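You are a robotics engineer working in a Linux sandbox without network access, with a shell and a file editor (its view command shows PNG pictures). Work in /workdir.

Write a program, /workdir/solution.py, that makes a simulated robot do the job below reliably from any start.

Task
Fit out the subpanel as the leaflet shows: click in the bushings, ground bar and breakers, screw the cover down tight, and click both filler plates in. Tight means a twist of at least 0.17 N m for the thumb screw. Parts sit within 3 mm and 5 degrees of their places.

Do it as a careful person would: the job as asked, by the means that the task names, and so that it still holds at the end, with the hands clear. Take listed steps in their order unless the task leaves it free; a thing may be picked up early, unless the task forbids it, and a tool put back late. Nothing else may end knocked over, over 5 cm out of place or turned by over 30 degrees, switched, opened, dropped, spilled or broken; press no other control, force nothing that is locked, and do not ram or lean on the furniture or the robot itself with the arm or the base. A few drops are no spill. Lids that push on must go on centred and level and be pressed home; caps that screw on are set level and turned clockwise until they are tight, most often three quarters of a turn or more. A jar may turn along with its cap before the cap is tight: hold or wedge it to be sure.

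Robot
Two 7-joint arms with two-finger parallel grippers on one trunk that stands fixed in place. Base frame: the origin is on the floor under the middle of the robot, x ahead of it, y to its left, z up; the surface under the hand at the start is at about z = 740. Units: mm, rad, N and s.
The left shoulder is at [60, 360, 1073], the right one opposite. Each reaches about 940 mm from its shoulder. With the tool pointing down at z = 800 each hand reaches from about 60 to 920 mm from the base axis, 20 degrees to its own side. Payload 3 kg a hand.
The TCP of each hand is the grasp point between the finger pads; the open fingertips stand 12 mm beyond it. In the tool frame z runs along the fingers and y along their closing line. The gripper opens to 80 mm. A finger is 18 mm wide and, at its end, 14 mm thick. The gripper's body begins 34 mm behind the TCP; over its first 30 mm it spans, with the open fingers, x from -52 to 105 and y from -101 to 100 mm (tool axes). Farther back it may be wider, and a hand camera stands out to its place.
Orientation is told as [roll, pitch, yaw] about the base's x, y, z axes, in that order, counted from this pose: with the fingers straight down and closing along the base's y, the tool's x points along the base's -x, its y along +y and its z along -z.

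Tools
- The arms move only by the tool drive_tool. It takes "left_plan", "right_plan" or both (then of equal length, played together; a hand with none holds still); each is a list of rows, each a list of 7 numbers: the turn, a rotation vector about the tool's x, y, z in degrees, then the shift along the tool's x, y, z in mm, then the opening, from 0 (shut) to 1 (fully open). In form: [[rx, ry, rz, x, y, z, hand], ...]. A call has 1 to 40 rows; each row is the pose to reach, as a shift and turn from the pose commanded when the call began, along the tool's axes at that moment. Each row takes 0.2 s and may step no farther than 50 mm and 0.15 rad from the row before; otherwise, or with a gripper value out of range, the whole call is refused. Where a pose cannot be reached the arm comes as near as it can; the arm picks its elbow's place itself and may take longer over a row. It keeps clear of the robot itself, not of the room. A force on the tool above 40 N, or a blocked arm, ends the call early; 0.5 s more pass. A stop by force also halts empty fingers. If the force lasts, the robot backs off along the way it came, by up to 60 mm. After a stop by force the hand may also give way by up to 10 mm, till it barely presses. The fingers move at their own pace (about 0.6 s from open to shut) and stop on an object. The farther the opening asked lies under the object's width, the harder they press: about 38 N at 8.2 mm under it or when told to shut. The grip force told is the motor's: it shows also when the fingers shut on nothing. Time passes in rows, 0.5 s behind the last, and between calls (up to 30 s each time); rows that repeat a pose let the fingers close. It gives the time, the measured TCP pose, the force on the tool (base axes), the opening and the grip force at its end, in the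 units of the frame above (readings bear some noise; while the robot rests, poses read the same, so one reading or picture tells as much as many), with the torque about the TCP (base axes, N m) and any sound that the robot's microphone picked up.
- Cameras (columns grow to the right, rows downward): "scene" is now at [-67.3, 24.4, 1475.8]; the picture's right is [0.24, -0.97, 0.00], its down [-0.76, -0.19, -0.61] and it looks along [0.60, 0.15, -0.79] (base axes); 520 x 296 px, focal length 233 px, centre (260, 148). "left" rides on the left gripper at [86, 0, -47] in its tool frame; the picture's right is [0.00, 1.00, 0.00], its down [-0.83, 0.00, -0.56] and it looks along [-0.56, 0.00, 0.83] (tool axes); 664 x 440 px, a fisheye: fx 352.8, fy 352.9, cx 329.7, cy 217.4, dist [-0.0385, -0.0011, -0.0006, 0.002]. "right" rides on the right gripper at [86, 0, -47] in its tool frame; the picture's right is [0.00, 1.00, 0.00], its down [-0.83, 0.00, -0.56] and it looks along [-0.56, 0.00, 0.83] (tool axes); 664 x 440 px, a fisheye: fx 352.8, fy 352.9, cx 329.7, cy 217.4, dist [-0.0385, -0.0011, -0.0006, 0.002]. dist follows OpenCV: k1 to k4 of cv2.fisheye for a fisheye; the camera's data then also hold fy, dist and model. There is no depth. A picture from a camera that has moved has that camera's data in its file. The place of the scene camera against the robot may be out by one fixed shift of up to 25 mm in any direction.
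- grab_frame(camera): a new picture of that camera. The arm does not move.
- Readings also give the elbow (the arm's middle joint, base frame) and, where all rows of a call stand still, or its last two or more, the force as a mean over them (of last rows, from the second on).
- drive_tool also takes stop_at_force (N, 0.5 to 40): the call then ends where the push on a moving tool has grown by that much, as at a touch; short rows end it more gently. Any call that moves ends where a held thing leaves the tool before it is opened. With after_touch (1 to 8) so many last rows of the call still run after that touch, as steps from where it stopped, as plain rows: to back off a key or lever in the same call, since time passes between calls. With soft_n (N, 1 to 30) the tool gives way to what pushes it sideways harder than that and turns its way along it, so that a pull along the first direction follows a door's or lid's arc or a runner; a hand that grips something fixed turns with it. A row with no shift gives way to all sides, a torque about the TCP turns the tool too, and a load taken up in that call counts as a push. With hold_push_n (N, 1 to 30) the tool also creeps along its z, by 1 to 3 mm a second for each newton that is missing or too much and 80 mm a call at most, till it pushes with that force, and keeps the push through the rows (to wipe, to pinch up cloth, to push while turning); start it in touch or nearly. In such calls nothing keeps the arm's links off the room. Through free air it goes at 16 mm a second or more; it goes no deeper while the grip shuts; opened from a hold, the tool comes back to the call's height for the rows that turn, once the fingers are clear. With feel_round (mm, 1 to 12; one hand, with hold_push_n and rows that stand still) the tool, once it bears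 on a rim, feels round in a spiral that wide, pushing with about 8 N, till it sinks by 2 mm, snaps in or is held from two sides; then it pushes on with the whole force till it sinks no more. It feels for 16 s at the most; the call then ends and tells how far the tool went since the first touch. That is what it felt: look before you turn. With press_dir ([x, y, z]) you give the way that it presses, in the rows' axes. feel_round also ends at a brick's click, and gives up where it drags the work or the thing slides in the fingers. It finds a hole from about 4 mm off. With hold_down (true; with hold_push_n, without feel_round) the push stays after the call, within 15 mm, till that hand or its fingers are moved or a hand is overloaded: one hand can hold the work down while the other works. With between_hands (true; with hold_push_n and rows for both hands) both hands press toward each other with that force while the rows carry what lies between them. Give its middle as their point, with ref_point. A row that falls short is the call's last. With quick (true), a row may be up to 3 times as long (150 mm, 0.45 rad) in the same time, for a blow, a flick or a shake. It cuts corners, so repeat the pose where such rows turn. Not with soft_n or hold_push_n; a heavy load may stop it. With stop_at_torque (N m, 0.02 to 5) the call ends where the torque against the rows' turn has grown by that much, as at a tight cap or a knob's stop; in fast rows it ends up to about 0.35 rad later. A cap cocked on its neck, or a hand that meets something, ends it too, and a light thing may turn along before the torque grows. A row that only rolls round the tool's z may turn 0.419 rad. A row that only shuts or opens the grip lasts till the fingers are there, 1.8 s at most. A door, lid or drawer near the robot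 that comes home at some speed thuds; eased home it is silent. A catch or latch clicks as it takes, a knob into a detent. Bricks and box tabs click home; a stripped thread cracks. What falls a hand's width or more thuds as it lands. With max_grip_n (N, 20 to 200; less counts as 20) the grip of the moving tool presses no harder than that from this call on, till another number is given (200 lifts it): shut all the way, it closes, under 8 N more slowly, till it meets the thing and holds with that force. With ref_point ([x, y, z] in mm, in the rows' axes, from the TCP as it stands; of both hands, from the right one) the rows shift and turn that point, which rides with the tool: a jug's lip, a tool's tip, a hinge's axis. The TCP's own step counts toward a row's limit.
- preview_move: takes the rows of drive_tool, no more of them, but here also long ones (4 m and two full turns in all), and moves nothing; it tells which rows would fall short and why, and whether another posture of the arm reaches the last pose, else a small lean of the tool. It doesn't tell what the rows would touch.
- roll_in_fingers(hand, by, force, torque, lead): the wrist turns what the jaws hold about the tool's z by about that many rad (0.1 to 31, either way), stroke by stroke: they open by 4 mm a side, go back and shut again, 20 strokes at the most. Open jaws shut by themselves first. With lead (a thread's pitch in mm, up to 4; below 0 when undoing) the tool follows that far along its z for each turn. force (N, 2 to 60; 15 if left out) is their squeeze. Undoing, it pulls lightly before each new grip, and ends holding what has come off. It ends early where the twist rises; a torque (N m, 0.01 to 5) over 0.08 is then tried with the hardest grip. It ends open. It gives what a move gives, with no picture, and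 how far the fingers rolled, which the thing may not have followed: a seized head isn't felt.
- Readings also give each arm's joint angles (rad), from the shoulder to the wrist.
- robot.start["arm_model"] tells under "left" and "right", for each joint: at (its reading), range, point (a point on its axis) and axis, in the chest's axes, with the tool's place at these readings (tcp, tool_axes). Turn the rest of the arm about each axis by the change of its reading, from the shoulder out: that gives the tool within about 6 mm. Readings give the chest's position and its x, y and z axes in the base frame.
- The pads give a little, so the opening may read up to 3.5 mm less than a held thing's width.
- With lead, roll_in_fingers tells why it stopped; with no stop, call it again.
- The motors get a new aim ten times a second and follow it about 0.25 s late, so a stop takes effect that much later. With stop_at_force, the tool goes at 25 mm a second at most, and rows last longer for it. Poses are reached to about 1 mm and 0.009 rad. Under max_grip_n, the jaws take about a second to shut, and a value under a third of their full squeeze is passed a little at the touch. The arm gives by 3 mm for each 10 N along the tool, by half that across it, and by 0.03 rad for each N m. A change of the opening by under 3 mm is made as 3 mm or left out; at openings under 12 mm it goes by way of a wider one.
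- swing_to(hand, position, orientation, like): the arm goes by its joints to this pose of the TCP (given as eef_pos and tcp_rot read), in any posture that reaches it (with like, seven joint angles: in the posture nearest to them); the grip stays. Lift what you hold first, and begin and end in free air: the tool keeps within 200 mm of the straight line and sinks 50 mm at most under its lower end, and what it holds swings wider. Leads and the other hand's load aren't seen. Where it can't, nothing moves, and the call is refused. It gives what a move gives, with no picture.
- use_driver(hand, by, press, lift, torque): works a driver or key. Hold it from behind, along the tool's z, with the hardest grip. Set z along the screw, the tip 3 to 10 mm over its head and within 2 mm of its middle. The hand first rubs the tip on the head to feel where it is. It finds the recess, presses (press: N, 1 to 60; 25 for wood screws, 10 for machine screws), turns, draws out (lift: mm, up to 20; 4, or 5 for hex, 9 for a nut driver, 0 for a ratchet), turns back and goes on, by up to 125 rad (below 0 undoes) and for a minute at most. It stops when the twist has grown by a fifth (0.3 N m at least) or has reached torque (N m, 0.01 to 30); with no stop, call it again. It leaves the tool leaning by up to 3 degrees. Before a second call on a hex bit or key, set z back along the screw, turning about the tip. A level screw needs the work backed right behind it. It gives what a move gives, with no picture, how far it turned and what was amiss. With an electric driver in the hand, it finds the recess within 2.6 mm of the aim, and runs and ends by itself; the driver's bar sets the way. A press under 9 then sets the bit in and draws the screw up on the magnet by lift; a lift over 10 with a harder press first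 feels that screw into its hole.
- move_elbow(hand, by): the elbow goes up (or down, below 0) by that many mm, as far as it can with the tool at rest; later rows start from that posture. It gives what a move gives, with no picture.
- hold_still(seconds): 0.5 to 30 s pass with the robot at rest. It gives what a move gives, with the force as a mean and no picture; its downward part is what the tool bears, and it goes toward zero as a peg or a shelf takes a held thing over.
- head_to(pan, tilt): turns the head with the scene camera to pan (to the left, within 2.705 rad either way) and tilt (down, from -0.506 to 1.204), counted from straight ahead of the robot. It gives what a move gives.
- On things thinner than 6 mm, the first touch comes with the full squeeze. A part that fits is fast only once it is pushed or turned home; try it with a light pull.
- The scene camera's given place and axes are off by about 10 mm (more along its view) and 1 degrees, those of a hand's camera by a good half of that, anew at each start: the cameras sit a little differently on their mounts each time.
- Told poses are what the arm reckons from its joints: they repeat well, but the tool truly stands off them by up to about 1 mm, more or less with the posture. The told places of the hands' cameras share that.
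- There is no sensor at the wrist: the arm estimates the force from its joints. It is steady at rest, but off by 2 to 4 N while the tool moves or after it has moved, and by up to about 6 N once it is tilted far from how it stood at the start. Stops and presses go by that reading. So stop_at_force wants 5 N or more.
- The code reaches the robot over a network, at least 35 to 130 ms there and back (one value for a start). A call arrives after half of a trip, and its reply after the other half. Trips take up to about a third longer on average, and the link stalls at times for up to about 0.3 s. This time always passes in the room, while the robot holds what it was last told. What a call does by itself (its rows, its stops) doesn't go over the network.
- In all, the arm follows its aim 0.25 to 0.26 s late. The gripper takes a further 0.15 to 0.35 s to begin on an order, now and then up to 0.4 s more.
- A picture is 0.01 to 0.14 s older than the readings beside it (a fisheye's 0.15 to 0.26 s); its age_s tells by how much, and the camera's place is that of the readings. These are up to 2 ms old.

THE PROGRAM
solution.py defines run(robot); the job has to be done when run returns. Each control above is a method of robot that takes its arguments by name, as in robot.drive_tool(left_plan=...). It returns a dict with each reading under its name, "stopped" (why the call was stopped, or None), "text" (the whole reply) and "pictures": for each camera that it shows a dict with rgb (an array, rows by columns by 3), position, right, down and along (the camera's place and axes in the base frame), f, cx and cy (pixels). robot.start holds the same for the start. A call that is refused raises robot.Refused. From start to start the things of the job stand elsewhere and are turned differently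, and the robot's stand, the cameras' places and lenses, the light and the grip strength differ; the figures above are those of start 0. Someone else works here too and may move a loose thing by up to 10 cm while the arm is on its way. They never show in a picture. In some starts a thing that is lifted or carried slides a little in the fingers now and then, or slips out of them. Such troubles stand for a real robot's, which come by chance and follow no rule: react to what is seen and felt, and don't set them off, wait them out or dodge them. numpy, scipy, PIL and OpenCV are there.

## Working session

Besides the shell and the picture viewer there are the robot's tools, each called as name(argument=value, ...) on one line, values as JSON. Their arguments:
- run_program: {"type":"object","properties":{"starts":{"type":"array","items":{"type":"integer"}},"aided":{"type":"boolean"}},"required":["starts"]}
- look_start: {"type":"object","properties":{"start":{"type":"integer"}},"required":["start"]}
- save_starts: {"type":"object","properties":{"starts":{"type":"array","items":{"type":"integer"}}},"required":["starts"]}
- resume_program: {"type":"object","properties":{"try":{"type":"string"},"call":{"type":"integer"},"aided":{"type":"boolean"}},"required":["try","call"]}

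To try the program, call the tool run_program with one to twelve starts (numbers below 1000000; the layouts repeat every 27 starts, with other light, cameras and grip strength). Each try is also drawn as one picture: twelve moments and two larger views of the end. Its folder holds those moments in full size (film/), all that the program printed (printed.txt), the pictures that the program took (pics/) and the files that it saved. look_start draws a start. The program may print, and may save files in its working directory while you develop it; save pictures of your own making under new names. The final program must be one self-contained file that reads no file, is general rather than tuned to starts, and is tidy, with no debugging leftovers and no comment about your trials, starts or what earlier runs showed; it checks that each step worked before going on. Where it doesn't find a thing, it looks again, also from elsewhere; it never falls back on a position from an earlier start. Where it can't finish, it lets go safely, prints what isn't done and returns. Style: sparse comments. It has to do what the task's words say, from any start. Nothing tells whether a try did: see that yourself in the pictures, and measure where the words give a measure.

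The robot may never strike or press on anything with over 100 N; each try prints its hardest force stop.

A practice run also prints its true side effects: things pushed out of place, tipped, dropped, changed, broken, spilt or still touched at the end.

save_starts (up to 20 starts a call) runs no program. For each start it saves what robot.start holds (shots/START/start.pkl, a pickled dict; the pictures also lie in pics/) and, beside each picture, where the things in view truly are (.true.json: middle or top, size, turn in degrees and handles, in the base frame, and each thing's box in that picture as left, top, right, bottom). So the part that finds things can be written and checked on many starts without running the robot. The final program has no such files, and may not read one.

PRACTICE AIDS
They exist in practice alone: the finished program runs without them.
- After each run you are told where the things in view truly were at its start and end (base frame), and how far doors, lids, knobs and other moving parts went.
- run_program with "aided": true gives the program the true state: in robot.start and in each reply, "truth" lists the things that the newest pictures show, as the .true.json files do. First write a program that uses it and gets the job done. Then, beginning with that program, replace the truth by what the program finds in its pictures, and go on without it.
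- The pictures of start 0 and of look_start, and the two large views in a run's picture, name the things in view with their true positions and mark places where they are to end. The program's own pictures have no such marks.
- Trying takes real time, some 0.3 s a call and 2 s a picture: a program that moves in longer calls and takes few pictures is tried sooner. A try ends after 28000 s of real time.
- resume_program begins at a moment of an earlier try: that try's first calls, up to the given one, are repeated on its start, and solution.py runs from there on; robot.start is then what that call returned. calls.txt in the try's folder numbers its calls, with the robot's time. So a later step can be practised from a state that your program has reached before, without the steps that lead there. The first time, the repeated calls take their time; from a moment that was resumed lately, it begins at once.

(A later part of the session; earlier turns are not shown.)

```bash
cd /workdir && cat src/c_vision.py
```

```text
# ---------------------------------------------------------------- pictures

CAMERA = pose(Rotation.from_matrix([[0, -0.8272, -0.562], [1, 0, 0], [0, -0.562, 0.8272]]).as_matrix(), (86, 0, -47))


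def sample(image, pixels, border=0):
    flat = np.asarray(pixels, np.float32).reshape(-1, pixels.shape[-2] if pixels.ndim > 2 else 1, 2)
    values = cv2.remap(image, flat, None, cv2.INTER_LINEAR, borderValue=border)
    return values.reshape(pixels.shape[:-1] + image.shape[2:])


def grow(mask, radius):
    disc = cv2.getStructuringElement(cv2.MORPH_ELLIPSE, (2 * abs(radius) + 1,) * 2)
    return (cv2.dilate if radius > 0 else cv2.erode)(mask.astype(np.uint8), disc) > 0


class View:
    """A hand camera's fisheye picture, its place, and which pixels look like what."""

    def __init__(self, picture, tool, gap, mount):
        self.rgb = np.asarray(picture["rgb"])
        axes = Rotation.from_matrix(np.c_[picture["right"], picture["down"], picture["along"]])
        self.told = pose(axes.as_matrix(), picture["position"])
        self.focal = np.array([picture["f"], picture["fy"]])
        self.centre = np.array([picture["cx"], picture["cy"]])
        self.dist = np.array(picture["dist"])
        self.tool, self.gap, self.plain = tool, gap, np.False_
        self.mount(mount)
        self.classify()

    def mount(self, correction):
        self.T = self.told @ twist(correction)
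        self.eye = self.T[:3, 3]

    def stretch(self, angle):
        k, a2 = self.dist, angle * angle
        return 1 + a2 * (k[0] + a2 * (k[1] + a2 * (k[2] + a2 * k[3])))

    def project(self, points):
        q = (points - self.eye) @ self.T[:3, :3]
        r = np.hypot(q[..., 0], q[..., 1]) + 1e-9
        angle = np.minimum(np.arctan2(r, q[..., 2]), 1.6)
        return q[..., :2] * (angle * self.stretch(angle) / r)[..., None] * self.focal + self.centre

    def on_plane(self, pixels, z):
        d = (pixels - self.centre) / self.focal
        angle = seen = np.hypot(d[:, 0], d[:, 1]) + 1e-9
        for _ in range(6):
            angle = seen / self.stretch(angle)
        rays = np.c_[d * (np.sin(angle) / seen)[:, None], np.cos(angle)] @ self.T[:3, :3].T
        return self.eye + rays * ((z - self.eye[2]) / rays[:, 2:])

    def cover(self, solids, T):
        """The pixels that the solids take up."""
        mask = np.zeros(self.rgb.shape[:2], np.uint8)
        for solid in solids:
            pixels = self.project(apply(T, np.vstack([solid.corners, solid.edges[::2, 0]])))
            cv2.fillConvexPoly(mask, cv2.convexHull((pixels * 8).astype(np.int32)), 1, shift=3)
        return mask > 0

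    def classify(self):
        image = cv2.GaussianBlur(self.rgb.astype(np.float32), (0, 0), 0.7)
        rows, columns = np.indices(image.shape[:2])
        self.valid = np.hypot(columns - self.centre[0], rows - self.centre[1]) < 1.02 * self.focal[0]
        self.valid[:2] = self.valid[-2:] = self.valid[:, :2] = self.valid[:, -2:] = False
        self.valid &= ~grow(self.cover(finger_solids(round(self.gap)), self.tool), 14)
        r, g, b = np.moveaxis(image, 2, 0)
        total = r + g + b
        warmth = (r - b) / (total + 10)
        yellowness = (2 * g - r - b) / (total + 10)
        brown = self.valid & (warmth > 0.09) & (warmth < 0.3) & (np.abs(yellowness) < 0.07)
        usual, tint, self.level = 0.17, 0.0, 330.0
        if brown.sum() > 3000:
            usual, tint, self.level = (np.median(values[brown]) for values in (warmth, yellowness, total))
        self.brown = self.level / 3 * (1 + np.array([1.55, 0, -1.55]) * usual + np.array([-0.5, 1, -0.5]) * tint)
        warm = warmth > usual - 0.07 + np.clip(0.55 - total / self.level, 0, 0.3) * 0.4
        toggle = (warmth > usual + 0.12) | warm & (yellowness > tint + 0.06) & (total > 0.6 * self.level)
        toggle |= (chroma(image) > 0.3) & ((g > 1.15 * r) | (b > 1.25 * r))
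        toggle |= warm & grow(grow(grow(grow(toggle, -1), 1), 5), -5)
        self.looks = {
            "table": warm & ~toggle,
            "bare": grow(warm & ~toggle, -1),
            "brownish": (warmth > usual - 0.08) & ~toggle,
            "toggle": toggle,
            "dark": ~warm & ~toggle & (total < 0.7 * self.level),
            "pale": ~warm & ((total > 0.7 * self.level) & ~toggle | (g > 1.1 * r) & (g > 1.1 * b)),
            "grey": ~warm,
        }
        for mask in self.looks.values():
            mask &= self.valid
        self.image = image * (330 / self.level)

    def against(self, ground, things, look):
        """A copy in which the plain parts of the cover or of the box's inside pass for table."""
        body = ground.shape.body
        level = apply(ground.T, body[0].corners)[:, 2].max()
        details = self.cover([s for s in body if s.look != "plain" and (s.look != "pale" or look == "pale")], ground.T)
        for thing in things:
            if thing is not ground and (thing.middle - self.eye) @ self.T[:3, 2] > 30:
                details |= self.cover([s for s in thing.shape.solids if apply(thing.T, s.corners)[:, 2].max() > level], thing.T)
        plain = self.cover(body[:1], ground.T) & ~grow(details, 2) & self.valid
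        if plain.sum() < 500:
            return self
        total = self.image.sum(2)
        usual = np.median(total[plain])
        weight = (usual + 160 - total) / 120 if look == "pale" else (total / usual - 0.42) / 0.35
        weight = (weight.clip(0, 1) * plain * ~self.looks["toggle"])[..., None]
        view = copy.copy(self)
        view.rgb = self.rgb + weight * (self.brown - self.rgb)
        view.plain = self.plain | plain
        view.classify()
        return view


class Grid:
    """Square cells over a part of the table."""

    def __init__(self, low, high, cell):
        self.low, self.cell = np.asarray(low, float)[:2], cell
        self.shape = tuple(np.ceil((np.asarray(high)[:2] - self.low) / cell).astype(int) + 1)

    @functools.lru_cache(8)
    def points(self, z):
        xy = np.moveaxis(np.indices(self.shape), 0, -1) * self.cell + self.low
        return np.dstack([xy, np.full(self.shape, z)])

    def place(self, i, j):
        return self.low + self.cell * np.array([i, j])

    def read(self, values, points):
        index = np.rint((points[..., :2] - self.low) / self.cell).astype(int)
        return values[np.clip(index[..., 0], 0, self.shape[0] - 1), np.clip(index[..., 1], 0, self.shape[1] - 1)]


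def peak(scores):
    """The best score's place, to a fraction of a cell, or None if it lies on the border."""
    i, j = np.unravel_index(scores.argmax(), scores.shape)
    if min(i, j) == 0 or i == scores.shape[0] - 1 or j == scores.shape[1] - 1:
        return None
    lines = scores[i - 1:i + 2, j], scores[i, j - 1:j + 2]
    return np.array([i, j]) + [0.5 * (a - c) / (a - 2 * b + c - 1e-9) for a, b, c in lines]


def match_table(views, grid, reach, half=16):
    """Patches of the table's grain that two views share: rows of both views' numbers and pixels."""
    grain, clear = [], []
    for view in views:
        pixels = view.project(grid.points(TABLE_Z))
        grey = np.log(sample(view.image, pixels).sum(2) + 10)
        grain.append(cv2.GaussianBlur(grey, (0, 0), 1.0) - cv2.GaussianBlur(grey, (0, 0), 4.5))
        bare = sample(view.looks["table"].astype(np.float32), pixels) > 0.5
        bare &= np.linalg.norm(grid.points(TABLE_Z)[..., :2] - view.eye[:2], axis=2) < 1.3 * (view.eye[2] - TABLE_Z)
        clear.append(grow(bare & (np.abs(grain[-1]) < 0.08), -half - 7))
    rows, edge = [], half + reach
    for a, b in itertools.combinations(range(len(views)), 2):
        shared = (clear[a] & clear[b])[edge:-edge:half, edge:-edge:half]
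        for i, j in np.argwhere(shared) * half + edge:
            scores = cv2.matchTemplate(grain[b][i - edge:i + edge + 1, j - edge:j + edge + 1],
                                       grain[a][i - half:i + half + 1, j - half:j + half + 1], cv2.TM_CCOEFF_NORMED)
            found = peak(scores)
            if found is not None and scores.max() > 0.7:
                here, there = grid.place(i, j), grid.place(*(found - reach + (i, j)))
                rows.append([a, b, *views[a].project(np.r_[here, TABLE_Z]), *views[b].project(np.r_[there, TABLE_Z])])
    return np.array(rows).reshape(-1, 6)


def calibrate(views, grid):
    """How the camera really sits on its hand, from the table's grain in overlapping views."""
    correction = np.zeros(6)
    for reach in (24, 8, 5):
        rows = match_table(views, grid, reach)

        def misfit(guess):
            ends = np.zeros((2, len(rows), 3))
            for k, view in enumerate(views):
                view.mount(guess)
                for side in (0, 1):
                    mine = rows[:, side] == k
                    ends[side, mine] = view.on_plane(rows[mine, 2 + 2 * side:4 + 2 * side], TABLE_Z)
            return np.r_[(ends[0] - ends[1])[:, :2].ravel(), guess / [0.02, 0.02, 0.02, 10, 10, 10]]

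        fit = least_squares(misfit, correction, loss="cauchy", f_scale=reach / 10, x_scale="jac")
        correction = fit.x
        error = np.median(np.abs(misfit(correction)))
    return correction, len(rows), error


# ---------------------------------------------------------------- fitting shapes to pictures

def hidden_by(solids, eye, points):
    """Which points lie behind the solids as seen from the eye."""
    hidden = np.zeros(len(points), bool)
    for solid in solids:
        enter, leave = solid.span(eye, points - eye)
        hidden |= enter < np.minimum(leave, 1)
    return hidden


def outline(shape, T, eye):
    """Points on a shape's outline and on its marks as seen from the eye, the directions across them,
    and which of them are marks."""
    eye = apply(inv(T), eye)
    solids = shape.shown(T)
    p, tangent = shape.marks.transpose(1, 0, 2)
    seen = unit(eye - p)[:, 2] > 0.35
    if shape is BOX:
        rim = p + (eye - p) * ((69 - p[:, 2]) / (eye[2] - p[:, 2]))[:, None]
        seen &= (np.abs(rim[:, :2]) < (155, 95)).all(1)
    points, across = [p[seen]], [unit(np.cross(tangent, p - eye))[seen]]
    for solid in solids:
        if solid.look != shape.look:
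            continue
        p, tangent, n, m = solid.edges.transpose(1, 0, 2)
        rim = ((p - eye) * n).sum(1) * ((p - eye) * m).sum(1) < 0
        p, out = p[rim], unit(np.cross(tangent[rim], p[rim] - eye))
        out *= np.sign((out * (n + m)[rim]).sum(1))[:, None]
        bare = ~hidden_by([s for s in solids if s is not solid], eye, eye + 2 * (p + 0.7 * out - eye))
        points.append(p[bare])
        across.append(out[bare])
    points = np.vstack(points)
    return apply(T, points), np.vstack(across) @ T[:3, :3].T, np.arange(len(points)) < seen.sum()


def toward_table(shape):
    """The change of colour from a shape to the table."""
    return np.array([1, 0, -1]) - 0.12 * (shape.look == "pale")


def find_edges(shape, T, view, reach, taken):
    """For each point of the outline: the point, the direction across, how far that way the picture has
    the edge (nan if it has none), the size of a pixel there, and whether anything is in the way."""
    points, across, mark = outline(shape, T, view.eye)
    if len(points):
        seen = (sample(view.valid.view(np.uint8), view.project(points)) > 0) & (~mark | (reach <= 4))
        points, across, mark = points[seen], across[seen], mark[seen] | (shape is BAR)
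    if not len(points):
        return np.zeros((0, 9))
    pixel = np.linalg.norm(points - view.eye, axis=1) / view.focal[0]
    count = int(reach / (0.5 * pixel.mean())) + 8
    offsets = 0.5 * pixel[:, None] * np.arange(-count, count + 1)
    pixels = view.project(points[:, None] + offsets[..., None] * across[:, None])
    change = np.gradient(ndimage.gaussian_filter1d(sample(view.image, pixels), 1.0, axis=1), axis=1)
    rise = np.where(mark[:, None], np.linalg.norm(change, axis=2) / 3, change @ toward_table(shape))
    table = sample(view.looks["brownish"].view(np.uint8), pixels) > 0
    inside = sample(view.looks["grey"].view(np.uint8), pixels) > 0
    covered = sample(taken[view].view(np.uint8), pixels)[:, count] > 0
    crest = np.zeros(rise.shape, bool)
    crest[:, 5:-5] = ((rise[:, 5:-5] >= rise[:, 4:-6]) & (rise[:, 5:-5] > rise[:, 6:-4])
                      & (mark[:, None] | table[:, 10:] & inside[:, :-10]))
    merit = rise * crest / (1 + (offsets / (reach + pixel[:, None])) ** 2)
    k, rows = np.clip(merit.argmax(1), 1, 2 * count - 1), np.arange(len(points))
    a, b, c = rise[rows, k - 1], rise[rows, k], rise[rows, k + 1]
    found = offsets[rows, k] + 0.25 * pixel * (a - c) / np.minimum(a - 2 * b + c, -1e-6)
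    return np.c_[points, across, np.where(crest[rows, k] & (b > 1.0) & ~covered, found, np.nan), pixel, covered]


PLANAR, LEVEL, FREE = np.eye(6)[:, 2:5], np.eye(6)[:, 2:], np.eye(6)


def fit(shape, T, taken, freedom=PLANAR, reaches=(6, 3, 1.5)):
    """Moves a shape till its outline lies on the edges in the views, which map to the pixels that other
    things take up. Returns the pose and the share of the outline that then lies on an edge."""
    share = 0.0
    for reach in reaches:
        rows = np.vstack([np.zeros((0, 9))] + [find_edges(shape, T, view, reach, taken) for view in taken])
        good = rows[np.isfinite(rows[:, 6])]
        if len(good) < 8:
            return T, 0.0
        middle, gap, pixel = apply(T, shape.middle), good[:, 6], good[:, 7]
        A = np.c_[np.cross(good[:, :3] - middle, good[:, 3:6]), good[:, 3:6]] @ freedom
        steady = freedom.T @ np.diag([shape.radius ** 2] * 3 + [1] * 3) @ freedom * (8 if shape.round else 1)
        A, steady = np.c_[A, pixel], np.pad(steady * 0.3, (0, 1)) + np.diag([0] * len(steady) + [30])
        step = np.zeros(A.shape[1])
        for scale in (1, 0.7, 0.5, 0.35, 0.35):
            weight = 1 / (1 + ((gap - A @ step) / (scale * max(reach * 0.6, 1.2))) ** 2) ** 2 / (0.3 + pixel) ** 2
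            step = np.linalg.solve(A.T @ (A * weight[:, None]) + steady, A.T @ (weight * gap))
        T = about(middle, twist(freedom @ step[:-1])) @ T
        share = np.sum(np.abs(gap - A @ step) < 0.5 + 0.7 * pixel) / np.sum(1 - 0.8 * rows[:, 8])
    return T, share


def agreement(shape, T, taken):
    """How much of the views a shape explains that nothing else does (mm² a view), which share
    of its pixels that is, and which share shows bare table."""
    sums = np.zeros(4)
    solids = shape.shown(T)
    main = [s for s in solids if s.look == shape.look]
    for view, other in taken.items():
        eye = apply(inv(T), view.eye)
        masks = {shape.look: view.cover(main, T)}
        for solid in solids:
            if solid.look != shape.look:
                mask = view.cover([solid], T)
                if solid.look != "hole" and hidden_by(main, eye, solid.corners).mean() > 0.7:
                    mask &= ~masks[shape.look]
                masks[shape.look] &= ~mask
                masks[solid.look] = mask | masks.get(solid.look, False)
        area = (np.linalg.norm(eye - shape.middle) / view.focal[0]) ** 2
        for look, mask in masks.items():
            if look != "hole":
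                at = np.flatnonzero(mask & view.valid)
                free = ~other.flat[at]
                stress = 3 if look == "toggle" else 1
                sums += area * stress * np.array([len(at), free.sum(), (view.looks[look].flat[at] & free).sum(),
                                                  (view.looks["bare"].flat[at] & free).sum()])
    whole, free, new, bare = sums
    free = 0.75 * free + 0.25 * whole + 1e-6
    return (new - 2 * bare) / max(len(taken), 1), new / free, bare / free


def taken_by(things, views):
    """For each view, the pixels that the things take up."""
    taken = {view: np.zeros(view.valid.shape, bool) for view in views}
    for view, thing in itertools.product(views, things):
        way = thing.middle - view.eye
        if way @ view.T[:3, 2] > 0.2 * np.linalg.norm(way):
            taken[view] |= view.cover(thing.shape.solids, thing.T)
    return {view: grow(mask, 2) & ~view.plain for view, mask in taken.items()}


def views_of(taken, thing, most=7):
    """The nearest of the views that look down on a thing and have much of it clear."""
    points, merit = apply(thing.T, thing.shape.skin[::5]), {}
    for view, other in taken.items():
        way = view.eye - thing.middle
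        if np.hypot(*way[:2]) < 1.5 * way[2]:
            clear = sample((view.valid & ~other).view(np.uint8), view.project(points)).mean()
            if clear > 0.3:
                merit[view] = clear / np.linalg.norm(way)
    return {view: taken[view] for view in sorted(merit, key=merit.get, reverse=True)[:most]}


def badge_score(shape, T, taken):
    """How strongly the views show the badge's colour where this pose puts it, and on how much ground."""
    points, facing, measure = shape.badge
    total = weights = 1e-9
    for view, other in taken.items():
        eye, pixels = apply(inv(T), view.eye), view.project(apply(T, points))
        weight = (sample((view.valid & ~other).view(np.uint8), pixels) > 0) * (300 / np.linalg.norm(eye)) ** 2
        weight *= ~hidden_by([s for s in shape.solids if s.look != "grey"], eye, points)
        if facing is not None:
            weight *= np.clip(unit(eye - points) @ facing - 0.15, 0, 1)
        total, weights = total + weight @ measure(sample(view.image, pixels)), weights + weight.sum()
    return total / weights, weights / len(points)


def toggle_colour(thing, views):
    """The name of a breaker's toggle colour, or None if too little of it shows."""
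    toggle = [s for s in thing.shape.solids if s.look == "toggle"]
    pixels = np.vstack([view.image[view.cover(toggle, thing.T) & grow(view.looks["toggle"], -1)] for view in views])
    if len(pixels) < 8:
        return None
    r, g, b = np.median(pixels / pixels.sum(1, keepdims=True), axis=0)
    if b > max(r, g):
        return "blue"
    if g > 1.15 * r:
        return "green"
    if thing.shape is WIDE:
        return "orange"
    return "red" if g - b < 0.35 * (r - b) else "yellow"


def inspect(thing, taken):
    """Settles what an outline leaves open: which way round a thing lies, and a breaker's colour."""
    shape = thing.shape
    if shape.round and abs(thing.T[2, 2]) < 0.9:
        thing.T = thing.T @ turn(Z, -np.arctan2(thing.T[2, 0], thing.T[2, 1]))
    foot = apply(thing.T, shape.corners)[:, 2].min()
    for flip in shape.flips:
        other = shape.settled(thing.T @ flip, foot)
        if abs(other[2, 3] - (thing.T @ flip)[2, 3]) < 2.5:
            (now, ground), (then, other_ground) = (badge_score(shape, T, taken) for T in (thing.T, other))
            if other_ground > 0.05 and then > (now + 0.02 if ground > 0.05 else 0.2):
                thing.T = other
            elif ground > 0.05 > other_ground and now < 0.05 and shape is BAR:
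                thing.T = other
    if shape in (NARROW, WIDE):
        thing.colour = toggle_colour(thing, taken) or thing.colour


# ---------------------------------------------------------------- finding things

def votes(views, points, masks):
    """For points in space: the weight of the views that show them (first mask), and the share with each
    further mask set."""
    sums = 0
    for view in views:
        way = view.eye - points
        steep = np.hypot(way[..., 0], way[..., 1]) < 1.5 * way[..., 2]
        layers = np.dstack(masks(view)).astype(np.float32)
        weight = steep * 300 / np.linalg.norm(way, axis=-1)
        sums = sums + sample(layers * layers[..., :1], view.project(points)) * weight[..., None]
    return sums[..., 0], *np.moveaxis(sums[..., 1:] / (sums[..., :1] + 0.2), -1, 0)


LEVELS = {"dark": (4, 13, 25, 45), "grey": (4, 13, 25, 45), "pale": (5, 9.5, 13.5, 21)}


@functools.lru_cache(None)
def templates(shape, cell):
    """For each way of resting: the poses at the origin, their sections at the levels, and the same with a rim."""
    n = int(shape.radius / cell) + 4
    cells = np.stack([Grid((-n * cell,) * 2, (n * cell,) * 2, cell).points(z) for z in LEVELS[shape.look]], axis=2)
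    sets = []
    for rest in shape.rests:
        points = apply(inv(rest), cells)
        depth = shape.depth(points)
        inside = (depth < 0).astype(np.float32)
        for solid in shape.solids:
            if solid.look in ("toggle", "hole"):
                inside[solid.depth(points) < 0.5] = 0
        rimmed = inside - np.float32(0.25) * ((depth > 0.7 * cell) & (depth < 2.2 * cell))
        yaws = np.arange(0, 360, 360 if shape.round and abs(rest[2, 2]) > 0.9 else 10 if shape.radius < 55 else 5)
        warps = [cv2.getRotationMatrix2D((n, n), float(yaw), 1) for yaw in yaws]
        sets.append(([turn(Z, yaw * DEG) @ rest for yaw in yaws],
                     *([cv2.warpAffine(layers, M, (2 * n + 1,) * 2) for M in warps] for layers in (inside, rimmed))))
    return n, sets


def candidates(shape, evidence, grid, window):
    """Resting poses, within a window of the grid, in which the shape fills what the views leave uncarved."""
    n, sets = templates(shape, grid.cell)
    rows, columns = window
    crop = np.pad(evidence, ((n, n), (n, n), (0, 0)))[rows.start:rows.stop + 2 * n, columns.start:columns.stop + 2 * n]
    found = []
    for poses, insides, rimmed in sets:
        volume = insides[0].sum()
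        if evidence[window].clip(0).sum() < 0.3 * volume:
            continue
        scores = np.array([cv2.matchTemplate(crop, kernel, cv2.TM_CCORR) for kernel in rimmed])
        least = (0.2 if shape is BAR else 0.4) * volume
        tops = (scores == ndimage.maximum_filter(scores, (5, 7, 7), mode="wrap")) & (scores > least)
        for k, i, j in np.argwhere(tops):
            if (crop[i:i + 2 * n + 1, j:j + 2 * n + 1] * insides[k]).sum() > 0.4 * least:
                T = shift(*grid.place(rows.start + i, columns.start + j), TABLE_Z) @ poses[k]
                found.append((scores[k, i, j], Thing(shape, T)))
    return found


def detect(views, grid, shapes, known, allowed):
    """The things of these shapes that rest on the grid's part of the table, besides the known ones."""
    taken = taken_by(known, views)
    options, things = [], []
    for look in sorted({shape.look for shape in shapes}):
        layers = []
        for z in LEVELS[look]:
            _, bare, alike = votes(views, grid.points(TABLE_Z + z),
                                   lambda view: (view.valid & ~taken[view], view.looks["table"], view.looks[look]))
            carved = (1.5 if look == "pale" else 3) * np.clip(2.5 * bare - 0.15, 0, 1)
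            layers.append(np.minimum(1, 2.2 * alike) * allowed - carved)
        evidence = np.dstack(layers).astype(np.float32)
        blobs = ndimage.label(grow(grow(evidence[..., :3].max(2) > 0.45, -1), 4))[0]
        for window, shape in itertools.product(ndimage.find_objects(blobs), shapes):
            options += candidates(shape, evidence, grid, window) if shape.look == look else []
    options.sort(key=lambda option: -option[0])

    def accept(thing):
        if agreement(thing.shape, thing.T, views_of(taken, thing))[1] > 0.45:
            if not any(thing.overlaps(other) for other in known + things):
                things.append(thing)
                for view, mask in taken_by([thing], views).items():
                    taken[view] |= mask
                options[:] = [c for c in options if thing.depth(c[1].middle) > 0]

    doubtful = []
    while options:
        top, first = options[0]
        rivals = [c for c in options if c[0] > 0.45 * top
                  and np.linalg.norm((c[1].middle - first.middle)[:2]) < 0.6 * first.shape.radius][:16]
        options[:] = [c for c in options if c not in rivals]
        seen_in, merits = views_of(taken, first), {}
        for _, thing in rivals if len(seen_in) > 1 else ():
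            if agreement(thing.shape, thing.T, dict(list(seen_in.items())[:3]))[1] < 0.3:
                continue
            thing.T, thing.share = fit(thing.shape, thing.T, seen_in, reaches=(2.5 * grid.cell, 1.5 * grid.cell, 1.5))
            gain, new, bare = agreement(thing.shape, thing.T, seen_in)
            if DEBUG: print('   ', thing.name, thing.T[2, :3], thing.middle, round(thing.share, 2), round(gain), round(new, 2), round(bare, 2))
            if thing.share > 0.33 and new > 0.45 and bare < 0.17 and grid.read(allowed, thing.middle):
                if not any(thing.overlaps(other) for other in known + things):
                    merits[thing] = gain * thing.share ** 1.5
        if merits and max(merits, key=merits.get).share > 0.5:
            accept(max(merits, key=merits.get))
        else:
            doubtful += merits
    for thing in sorted(doubtful, key=lambda t: -t.share - t.shape.radius / 300):
        accept(thing)
    for thing in things:
        polish(thing, views, known + things)
    return things


def stray_poses(shape, taken, centre, ground):
    """Poses at any tilt in which a shape, lying on the ground's relief, fills what the views leave unexplained."""
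    random, clues = np.random.default_rng(0), []
    edges = random.permutation(np.vstack([s.edges[:, 0] for s in shape.solids if s.look != "hole"]))[:160]
    toggle = [np.vstack([s.skin(6), shape.badge[0]]) for s in shape.solids if s.look == "toggle"]
    for view, other in taken.items():
        size = np.linalg.norm(view.eye - centre) / view.focal[0]
        slopes = np.gradient(cv2.GaussianBlur(view.image @ toward_table(shape), (0, 0), 1.2))
        rim = cv2.Canny(*(np.int16(100 * slope) for slope in slopes[::-1]), 120, 240, L2gradient=True) > 0
        rim &= grow(view.looks[shape.look], 2) & view.valid & ~other & ~grow(view.looks["toggle"], 5)
        for mask, points, count in ((rim, edges, 30), *((grow(view.looks["toggle"] & ~other, -1), t, 10) for t in toggle)):
            pixels = np.argwhere(mask)[:, ::-1]
            pixels = pixels[np.linalg.norm(pixels - view.project(centre), axis=1) * size < 1.4 * shape.radius + 10]
            clues += [(view, size, points, random.permutation(pixels)[:count])] * (len(pixels) > 5)
    if len(clues) < 3:
        return []
    beyond = {view: ndimage.distance_transform_edt(view.looks["bare"]).astype(np.float32) for view in taken}
    limit = 0.3 * shape.radius

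    def rate(poses):
        poses[:, 2, 3] -= ground.clearance(apply(poses, np.vstack([shape.corners, edges])))
        cost = 0
        for view, size, points, pixels in clues:
            drawn = view.project(apply(poses, points))
            missed = np.abs(flat(drawn)[:, :, None] - flat(pixels)).min(1)
            cost += (missed * size).clip(0, limit).sum(1) / 30
            if points is edges:
                cost += 4 * (sample(beyond[view], drawn) * size).clip(0, limit).mean(1)
        return cost

    poses = np.array([shift(centre + random.normal(0, 0.2 * shape.radius, 3)) @ pose(R) @ shift(-shape.middle)
                      for R in Rotation.random(1500, rng=random).as_matrix()])
    for scale, count in zip((1, 0.8, 0.6, 0.4, 0.3, 0.2, 0), (60, 40, 25, 16, 12, 10, 8)):
        best = []
        for T in poses[np.argsort(rate(poses))]:
            if len(best) < count and all(np.abs(apply(T - U, shape.corners)).max() > 0.3 * shape.radius for U in best):
                best.append(T)
        poses = np.array([about(apply(T, shape.middle), twist(step)) @ T for T in best for step in scale * np.vstack(
            [np.zeros(6), random.normal(0, [0.25] * 3 + [0.2 * shape.radius] * 3, (600 // count, 6))])])
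    return best


def detect_stray(views, grid, shape, known, allowed, ground):
    """A thing of this shape that leans, or lies on something, or None."""
    taken, merits = taken_by(known, views), {}
    floor = ndimage.gaussian_filter(ground.grid.read(ground.heights, grid.points(0)), 1.5)
    points = grid.points(TABLE_Z) + (floor + min(0.4 * shape.radius, 15))[..., None] * Z
    _, bare, alike = votes(views, points, lambda view: (view.valid, view.looks["table"], view.looks[shape.look] & ~taken[view]))
    evidence = ndimage.gaussian_filter((alike - bare).clip(0) * allowed, 0.3 * shape.radius / grid.cell)
    for _ in range(2):
        centre, likely = points[np.unravel_index(evidence.argmax(), grid.shape)], evidence.max() > 0.06
        evidence[np.linalg.norm((points - centre)[..., :2], axis=2) < 1.5 * shape.radius] = 0
        seen_in = views_of(taken, Thing(shape, shift(centre - shape.middle)))
        for T in stray_poses(shape, seen_in, centre, ground) if likely and len(seen_in) > 2 else ():
            T, share = fit(shape, T, seen_in, FREE, (5, 4, 3, 2, 1.5))
            gain, new, bare = agreement(shape, T, seen_in)
            if DEBUG: print('   ', shape.name, T[2, :3], apply(T, shape.middle), round(share, 2), round(gain), round(new, 2), round(bare, 2))
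            if share > 0.35 and new > 0.5 and bare < 0.1 and ground.clearance(apply(T, shape.skin)) > -8:
                merits[Thing(shape, T, share=share)] = gain * share ** 1.5
    thing = max(merits, key=merits.get, default=None)
    if thing:
        inspect(thing, views_of(taken, thing))
    return thing


def polish(thing, views, things):
    """Fits a thing again among its neighbours, and lets it lean or stand higher if the views insist."""
    near = [t for t in things if t is not thing and np.linalg.norm(t.middle - thing.middle) < t.shape.radius + 150]
    seen_in = views_of(taken_by(near, views), thing)
    if not seen_in:
        return
    thing.T, thing.share = fit(thing.shape, thing.T, seen_in, reaches=(3, 1.5))
    if thing.shape in PARTS and thing.share < 0.85:
        T, share = fit(thing.shape, thing.T, seen_in, FREE, (5, 4, 3, 2, 1.5))
        moved = apply(T, thing.shape.corners)[:, 2] - apply(thing.T, thing.shape.corners)[:, 2]
        if share > thing.share + 0.12 and moved.max() > 2.5 and moved.min() > -2.5:
            thing.T, thing.share = T, share
    inspect(thing, seen_in)
DEBUG=0
```

```bash
cd /workdir && cat src/d_arm.py src/e_scene.py
```

```text
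# ---------------------------------------------------------------- arms

class Lost(Trouble):
    """What a hand held has slipped out of it."""

    def __init__(self, arm):
        super().__init__(f"the {arm.thing.name} slipped out of the {arm.side} hand")
        self.arm = arm


class Arm:
    """One arm with its latest readings. Moves are reckoned from the measured pose."""

    def __init__(self, robot, side):
        self.robot, self.side, self.sign = robot, side, 1 if side == "left" else -1
        chest = pose(np.array(robot.start["chest axes"]).T, robot.start["chest position"])
        self.kinematics = Kinematics(robot.start["arm_model"][side], chest)
        self.mount, self.offset, self.opening = np.zeros(6), np.zeros(3), 80.0
        self.thing, self.hold, self.width, self.dangling = None, None, 0.0, False
        self.clicked, self.pops = False, 0
        self.read(robot.start)

    def read(self, reply):
        def value(name):
            return np.array(reply[f"{self.side}_{name}"], float)
        self.T = pose(Rotation.from_euler("xyz", value("tcp_rot")).as_matrix() @ DOWN, value("eef_pos"))
        self.q, self.gap, self.force = value("joint angles"), float(value("finger_gap")), value("wrist_force")
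        self.stopped, self.text = reply.get("stopped"), reply.get("text", "")
        sounds = " ".join(line for line in self.text.splitlines() if "heard" in line)
        self.clicked |= "snap" in sounds or "click" in sounds
        self.pops += sounds.count("pop")
        if self.thing and self.opening == 0 and (not self.holds(self.width) or "left the tool" in self.text):
            raise Lost(self)

    def holds(self, width):
        return max(0.5 * width, width - 5) < self.gap < width + 2.5

    def take_stock(self):
        """After a slip: lets the fingers finish closing, and keeps whatever still hangs in them."""
        thing, self.thing = self.thing, None
        self.read(self.robot.hold_still(seconds=1.0))
        if self.gap > 2:
            self.thing, self.width, self.dangling = thing, self.gap, True

    def send(self, rows, **options):
        """Plays poses given in the tool's present frame."""
        plan = [[*(rotvec(T) / DEG).tolist(), *T[:3, 3].tolist(), float(np.clip(self.opening / 80, 0, 1))] for T in rows]
        self.read(self.robot.drive_tool(**{f"{self.side}_plan": plan}, **options))

    def step(self, move, stride=40.0, **options):
        """A straight move given in the tool's frame; False if something stopped it."""
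        vector = np.r_[rotvec(move), move[:3, 3]]
        count = int(np.ceil(max(np.linalg.norm(vector[3:]) / stride, np.linalg.norm(vector[:3]) / 0.12, 1)))
        self.send([twist(vector * (k + 1) / min(count, 40)) for k in range(min(count, 40))], **options)
        return not self.stopped

    def go(self, goal, stride=40.0, **options):
        return self.step(inv(self.T) @ goal, stride, **options)

    def rise(self, height, stride=40.0, **options):
        return self.go(raised(self.T, height), stride, **options)

    def settle(self, goal):
        for _ in range(3):
            self.go(goal, 25)
            if np.all(np.array(apart(self.T, goal)) < (0.45, 0.005)):
                break

    def lower(self, goal):
        """Goes to a pose with care; False if it met something on the way."""
        for _ in range(2):
            if self.go(goal, 10, stop_at_force=8) or apart(self.T, goal)[0] < 2.5:
                return apart(self.T, goal)[0] < 4
        return False

    def feel(self, depth, force=7):
        """Goes down till it touches, and stays there with a light push. Returns whether it touched."""
        if self.rise(-depth, 1.5, stop_at_force=force):
            return False
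        self.rise(-2.5)
        return True

    def feel_round(self, radius):
        self.send([np.eye(4)] * 2, hold_push_n=10, feel_round=radius, press_dir=(-self.T[2, :3]).tolist())

    def set_fingers(self, opening, **options):
        self.opening = opening
        self.send([np.eye(4)], **options)

    def swing(self, goal, q):
        angles = Rotation.from_matrix(goal[:3, :3] @ DOWN).as_euler("xyz")
        self.read(self.robot.swing_to(hand=self.side, position=goal[:3, 3].tolist(), orientation=angles.tolist(),
                                      like=np.asarray(q).tolist()))

    def look(self):
        self.read(self.robot.hold_still(seconds=0.5))
        picture = self.robot.grab_frame(camera=self.side)["pictures"][self.side]
        picture = dict(picture, position=np.array(picture["position"]) - self.offset)
        return View(picture, self.T, self.gap, self.mount)

    def calibrate(self, views):
        self.offset = np.mean([view.told[:3, 3] - (view.tool @ CAMERA)[:3, 3] for view in views], axis=0)
        for view in views:
            view.told[:3, 3] -= self.offset
            view.mount(np.zeros(6))
        self.mount = calibrate(views, Grid((200, -750), (1000, 850), 1.5))[0]


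# ---------------------------------------------------------------- the scene

class Relief:
    """Heights above the table, over a grid."""

    def __init__(self, grid, heights=None):
        self.grid = grid
        self.heights = np.zeros(grid.shape, np.float32) if heights is None else heights.astype(np.float32)

    def add(self, solids, T):
        for solid in solids:
            corners = (apply(T, solid.corners)[:, :2] - self.grid.low) / self.grid.cell
            low = np.clip(np.floor(corners.min(0)).astype(int), 0, self.grid.shape)
            high = np.clip(np.ceil(corners.max(0)).astype(int) + 1, 0, self.grid.shape)
            window = np.s_[low[0]:high[0], low[1]:high[1]]
            xy = np.moveaxis(np.mgrid[window], 0, -1) * self.grid.cell + self.grid.low
            enter, leave = solid.span(apply(inv(T), np.insert(xy, 2, TABLE_Z, axis=2)), T[2, :3])
            self.heights[window] = np.maximum(self.heights[window], np.where(enter < leave, leave, 0))
        return self

    def with_things(self, things):
        for thing in things:
            self.add([s for s in thing.shape.body if s.look != "hole"], thing.T)
        return self

    def on(self, grid):
        rows, columns = (np.rint(np.arange(n) * grid.cell / self.grid.cell).astype(int).clip(0, m - 1)
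                         for n, m in zip(grid.shape, self.grid.shape))
        return Relief(grid, self.heights[np.ix_(rows, columns)])

    def widened(self, margin, rise=0.7):
        n = 2 * int(np.ceil(margin / self.grid.cell)) + 1
        disc = np.hypot(*(np.indices((n, n)) - n // 2)) <= n / 2
        heights = np.where(self.heights > 0, self.heights + rise * margin, 0).astype(np.float32)
        return Relief(self.grid, cv2.dilate(heights, disc.astype(np.uint8)))

    def clearance(self, points):
        """How far the lowest of each set of points stands above the relief."""
        return (points[..., 2] - TABLE_Z - self.grid.read(self.heights, points)).min(-1)


FINE, TABLE, COARSE = (Grid((190, -760), (1100, 860), cell) for cell in (1, 2, 4))
HOLDER = slab(101, 18, (0, 20))


def find_holder(views):
    """The wooden screw holder, which differs from the table only in being lighter."""
    grid = Grid(TABLE.low, (1000, 640), 4)
    _, light = votes(views, grid.points(TABLE_Z + 20),
                     lambda view: (view.valid, view.looks["table"] & (view.image.sum(2) > 420)))
    cells = Grid((-120, -120), (120, 120), grid.cell).points(10)
    best, found = 0.45, None
    for yaw in np.arange(0, 180, 3) * DEG:
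        depth = HOLDER.depth(apply(turn(Z, -yaw), cells))
        inside, rim = depth < 0, (depth > 3) & (depth < 14)
        scores = cv2.filter2D(light.astype(np.float32), -1, np.float32(inside / inside.sum() - rim / rim.sum()))
        if scores.max() > best:
            best = scores.max()
            found = shift(*grid.place(*np.unravel_index(scores.argmax(), scores.shape)), TABLE_Z) @ turn(Z, yaw)
    return found


class Scene:
    """What stands where: the box, the loose things, those already fitted, and other obstacles."""

    def __init__(self):
        self.box, self.loose, self.fitted = None, [], []
        self.fixed = Relief(TABLE, np.clip(2 * (TABLE.points(0)[..., 0] - 790), 75, 280))
        self.open = np.ones(TABLE.shape, bool)

    @property
    def things(self):
        return [self.box] * bool(self.box) + self.fitted + self.loose

    def find_large(self, views):
        """Finds the box and the cover, and takes whatever else hides much of the table as an obstacle."""
        grid = Grid((230, -560), (950, 850), 5)
        found = detect(views, grid, [BOX, COVER], [], np.ones(grid.shape, bool))
        box, cover = (max((t for t in found if t.shape is shape), key=lambda t: t.share, default=None)
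                      for shape in (BOX, COVER))
        if not box or not cover:
            return False
        self.box, self.loose = box, [cover]
        taken = taken_by([cover], views)
        box.T = max((box.T, box.T @ turn(Z, np.pi)), key=lambda T: fit(BOX, T, views_of(taken, box), reaches=(2,))[1])
        polish(box, views, [cover])
        _, bare, dark = votes(views, TABLE.points(TABLE_Z),
                              lambda view: (view.valid, view.looks["table"], view.looks["dark"]))
        hidden = (bare < 0.3) & (Relief(TABLE).with_things(self.things).heights == 0)
        large = cv2.morphologyEx(np.pad(hidden, 20, mode="edge").astype(np.uint8), cv2.MORPH_OPEN, np.ones((55, 55)))
        large = large[20:-20, 20:-20] > 0
        large |= grow(large, 14) & grow(grow(hidden & (dark < 0.5), -3), 3)
        self.open = ~grow(large, 3) & (np.hypot(*(np.abs(TABLE.points(0)[..., :2]) - (60, 360)).T).T < 930)
        # The leaflet leans back from its front edge; other things at the back are no taller than a carton.
        front = cv2.morphologyEx(large.astype(np.uint8), cv2.MORPH_OPEN, np.ones((1, 150))) > 0
        behind = np.cumsum(large, axis=0) * TABLE.cell
        sloping = (front & (behind < 50)).any(0)
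        self.fixed = Relief(TABLE, large * np.clip(2 * behind + 12, np.where(sloping, 0, 95), np.where(sloping, 280, 110)))
        holder = find_holder(views)
        if holder is not None:
            self.fixed.add([HOLDER], holder)
        return True

    def backed(self, views, things, look):
        """The views with the cover, and the open box, as ground for things of a look to stand out from."""
        covered = any(t.shape is COVER for t in self.fitted)
        for ground in things:
            if ground.shape is COVER or ground.shape is BOX and look == "pale" and not covered:
                views = [view.against(ground, things, look) for view in views]
        return views

    def confirm(self, thing, views, aside=False):
        """Fits a thing to new views. Returns whether they bear it out, or None if they hardly show it."""
        others = [t for t in self.things if t is not thing]
        if any(t.spans(thing.middle) for t in others if t.shape in (BOX, COVER)):
            views = self.backed(views, others, thing.shape.look)
        seen_in = views_of(taken_by(others, views), thing)
        if not seen_in:
            return None
        T, share = fit(thing.shape, thing.T, seen_in, reaches=(6, 4, 2.5, 1.5))
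        _, new, bare = agreement(thing.shape, T, seen_in)
        if share < 0.45 or new < 0.45 or bare > 0.13:
            return None if aside and bare < 0.1 else False
        thing.T, thing.share = T, max(share, 0.51)
        inspect(thing, seen_in)
        return True

    def find_parts(self, views, centre=None, radius=170):
        """Checks the loose things and looks for those that lack, everywhere or round a place."""
        low, high = np.array((210, -700)), np.array((1010, 700))
        if centre is not None:
            low, high = np.maximum(low, centre[:2] - radius), np.minimum(high, centre[:2] + radius)
        for thing in list(self.loose):
            if np.all((low < thing.middle[:2]) & (thing.middle[:2] < high)):
                aside = centre is not None and np.linalg.norm((thing.middle - centre)[:2]) > 110
                if thing.share <= 0.5 or self.confirm(thing, views, aside) is False:
                    self.loose.remove(thing)
        lacking = self.lacking()
        if COVER.name in lacking:
            grid = Grid(low - 100, high + 150, 5)
            self.loose += detect(views, grid, [COVER], self.things, np.ones(grid.shape, bool))[:1]
        if lacking:
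            grid = Grid(low, high, 2)
            self.loose += detect(views, grid, PARTS, self.things, TABLE.read(self.open, grid.points(0)))
        for shape in PARTS if centre is not None else ():
            if any(SHAPES[name] is shape for name in self.lacking()):
                self.find_stray(views, Grid(low, high, 3), shape)
        if not self.lacking():
            self.loose = [t for t in self.loose if t.share > 0.5]

    def find_stray(self, views, grid, shape):
        sure = [t for t in self.things if t.share > 0.5]
        stray = detect_stray(self.backed(views, sure, shape.look), grid, shape, sure, TABLE.read(self.open, grid.points(0)),
                             self.fixed.on(FINE).with_things(sure))
        if stray:
            rivals = [t for t in self.loose if t.share <= 0.5 and t.overlaps(stray)]
            if all(t.share < stray.share for t in rivals):
                self.loose = [t for t in self.loose if t not in rivals] + [stray]

    def lacking(self):
        """The names of the parts that are neither fitted nor found."""
        have = collections.Counter(t.name for t in self.things if t.share > 0.5)
        return list((NEEDED - have).elements())

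    def doubtful(self, views):
        """Places that want a closer look: poor fits, and table that no view has shown and no thing explains."""
        _, bare = votes(views, TABLE.points(TABLE_Z + 6), lambda view: (view.valid, view.looks["table"]))
        sure = [t for t in self.things if t.share > 0.5]
        explained = Relief(TABLE).with_things(sure).widened(2).heights > 0
        hidden = grow(grow((bare < 0.25) & grow(self.open, -8) & ~explained, -2), 2)
        hidden[:25], hidden[-50:], hidden[:, :60], hidden[:, -90:] = False, False, False, False
        labels, count = ndimage.label(hidden)
        blobs = sorted((TABLE.points(TABLE_Z)[labels == k + 1] for k in range(count)), key=len, reverse=True)
        return [t.middle for t in self.loose if t.share <= 0.5] + [b.mean(0) for b in blobs if len(b) > 25]


BREAKERS = [("orange", WIDE, (0, 1)), ("green", WIDE, (2, 3)), ("red", NARROW, (4,)), ("yellow", NARROW, (5,)),
            ("blue", NARROW, (6,)), ("red", NARROW, (7,)), ("yellow", NARROW, (8,)), ("blue", NARROW, (9,))]
KIT = ([(f"{colour} {shape.name}", shape) for colour, shape, _ in BREAKERS]
       + [(shape.name, shape) for shape in [BUSHING, SCREW] * 4 + [BAR, COVER] + [FILLER] * 2])
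SHAPES, NEEDED = dict(KIT), collections.Counter(name for name, _ in KIT)
```

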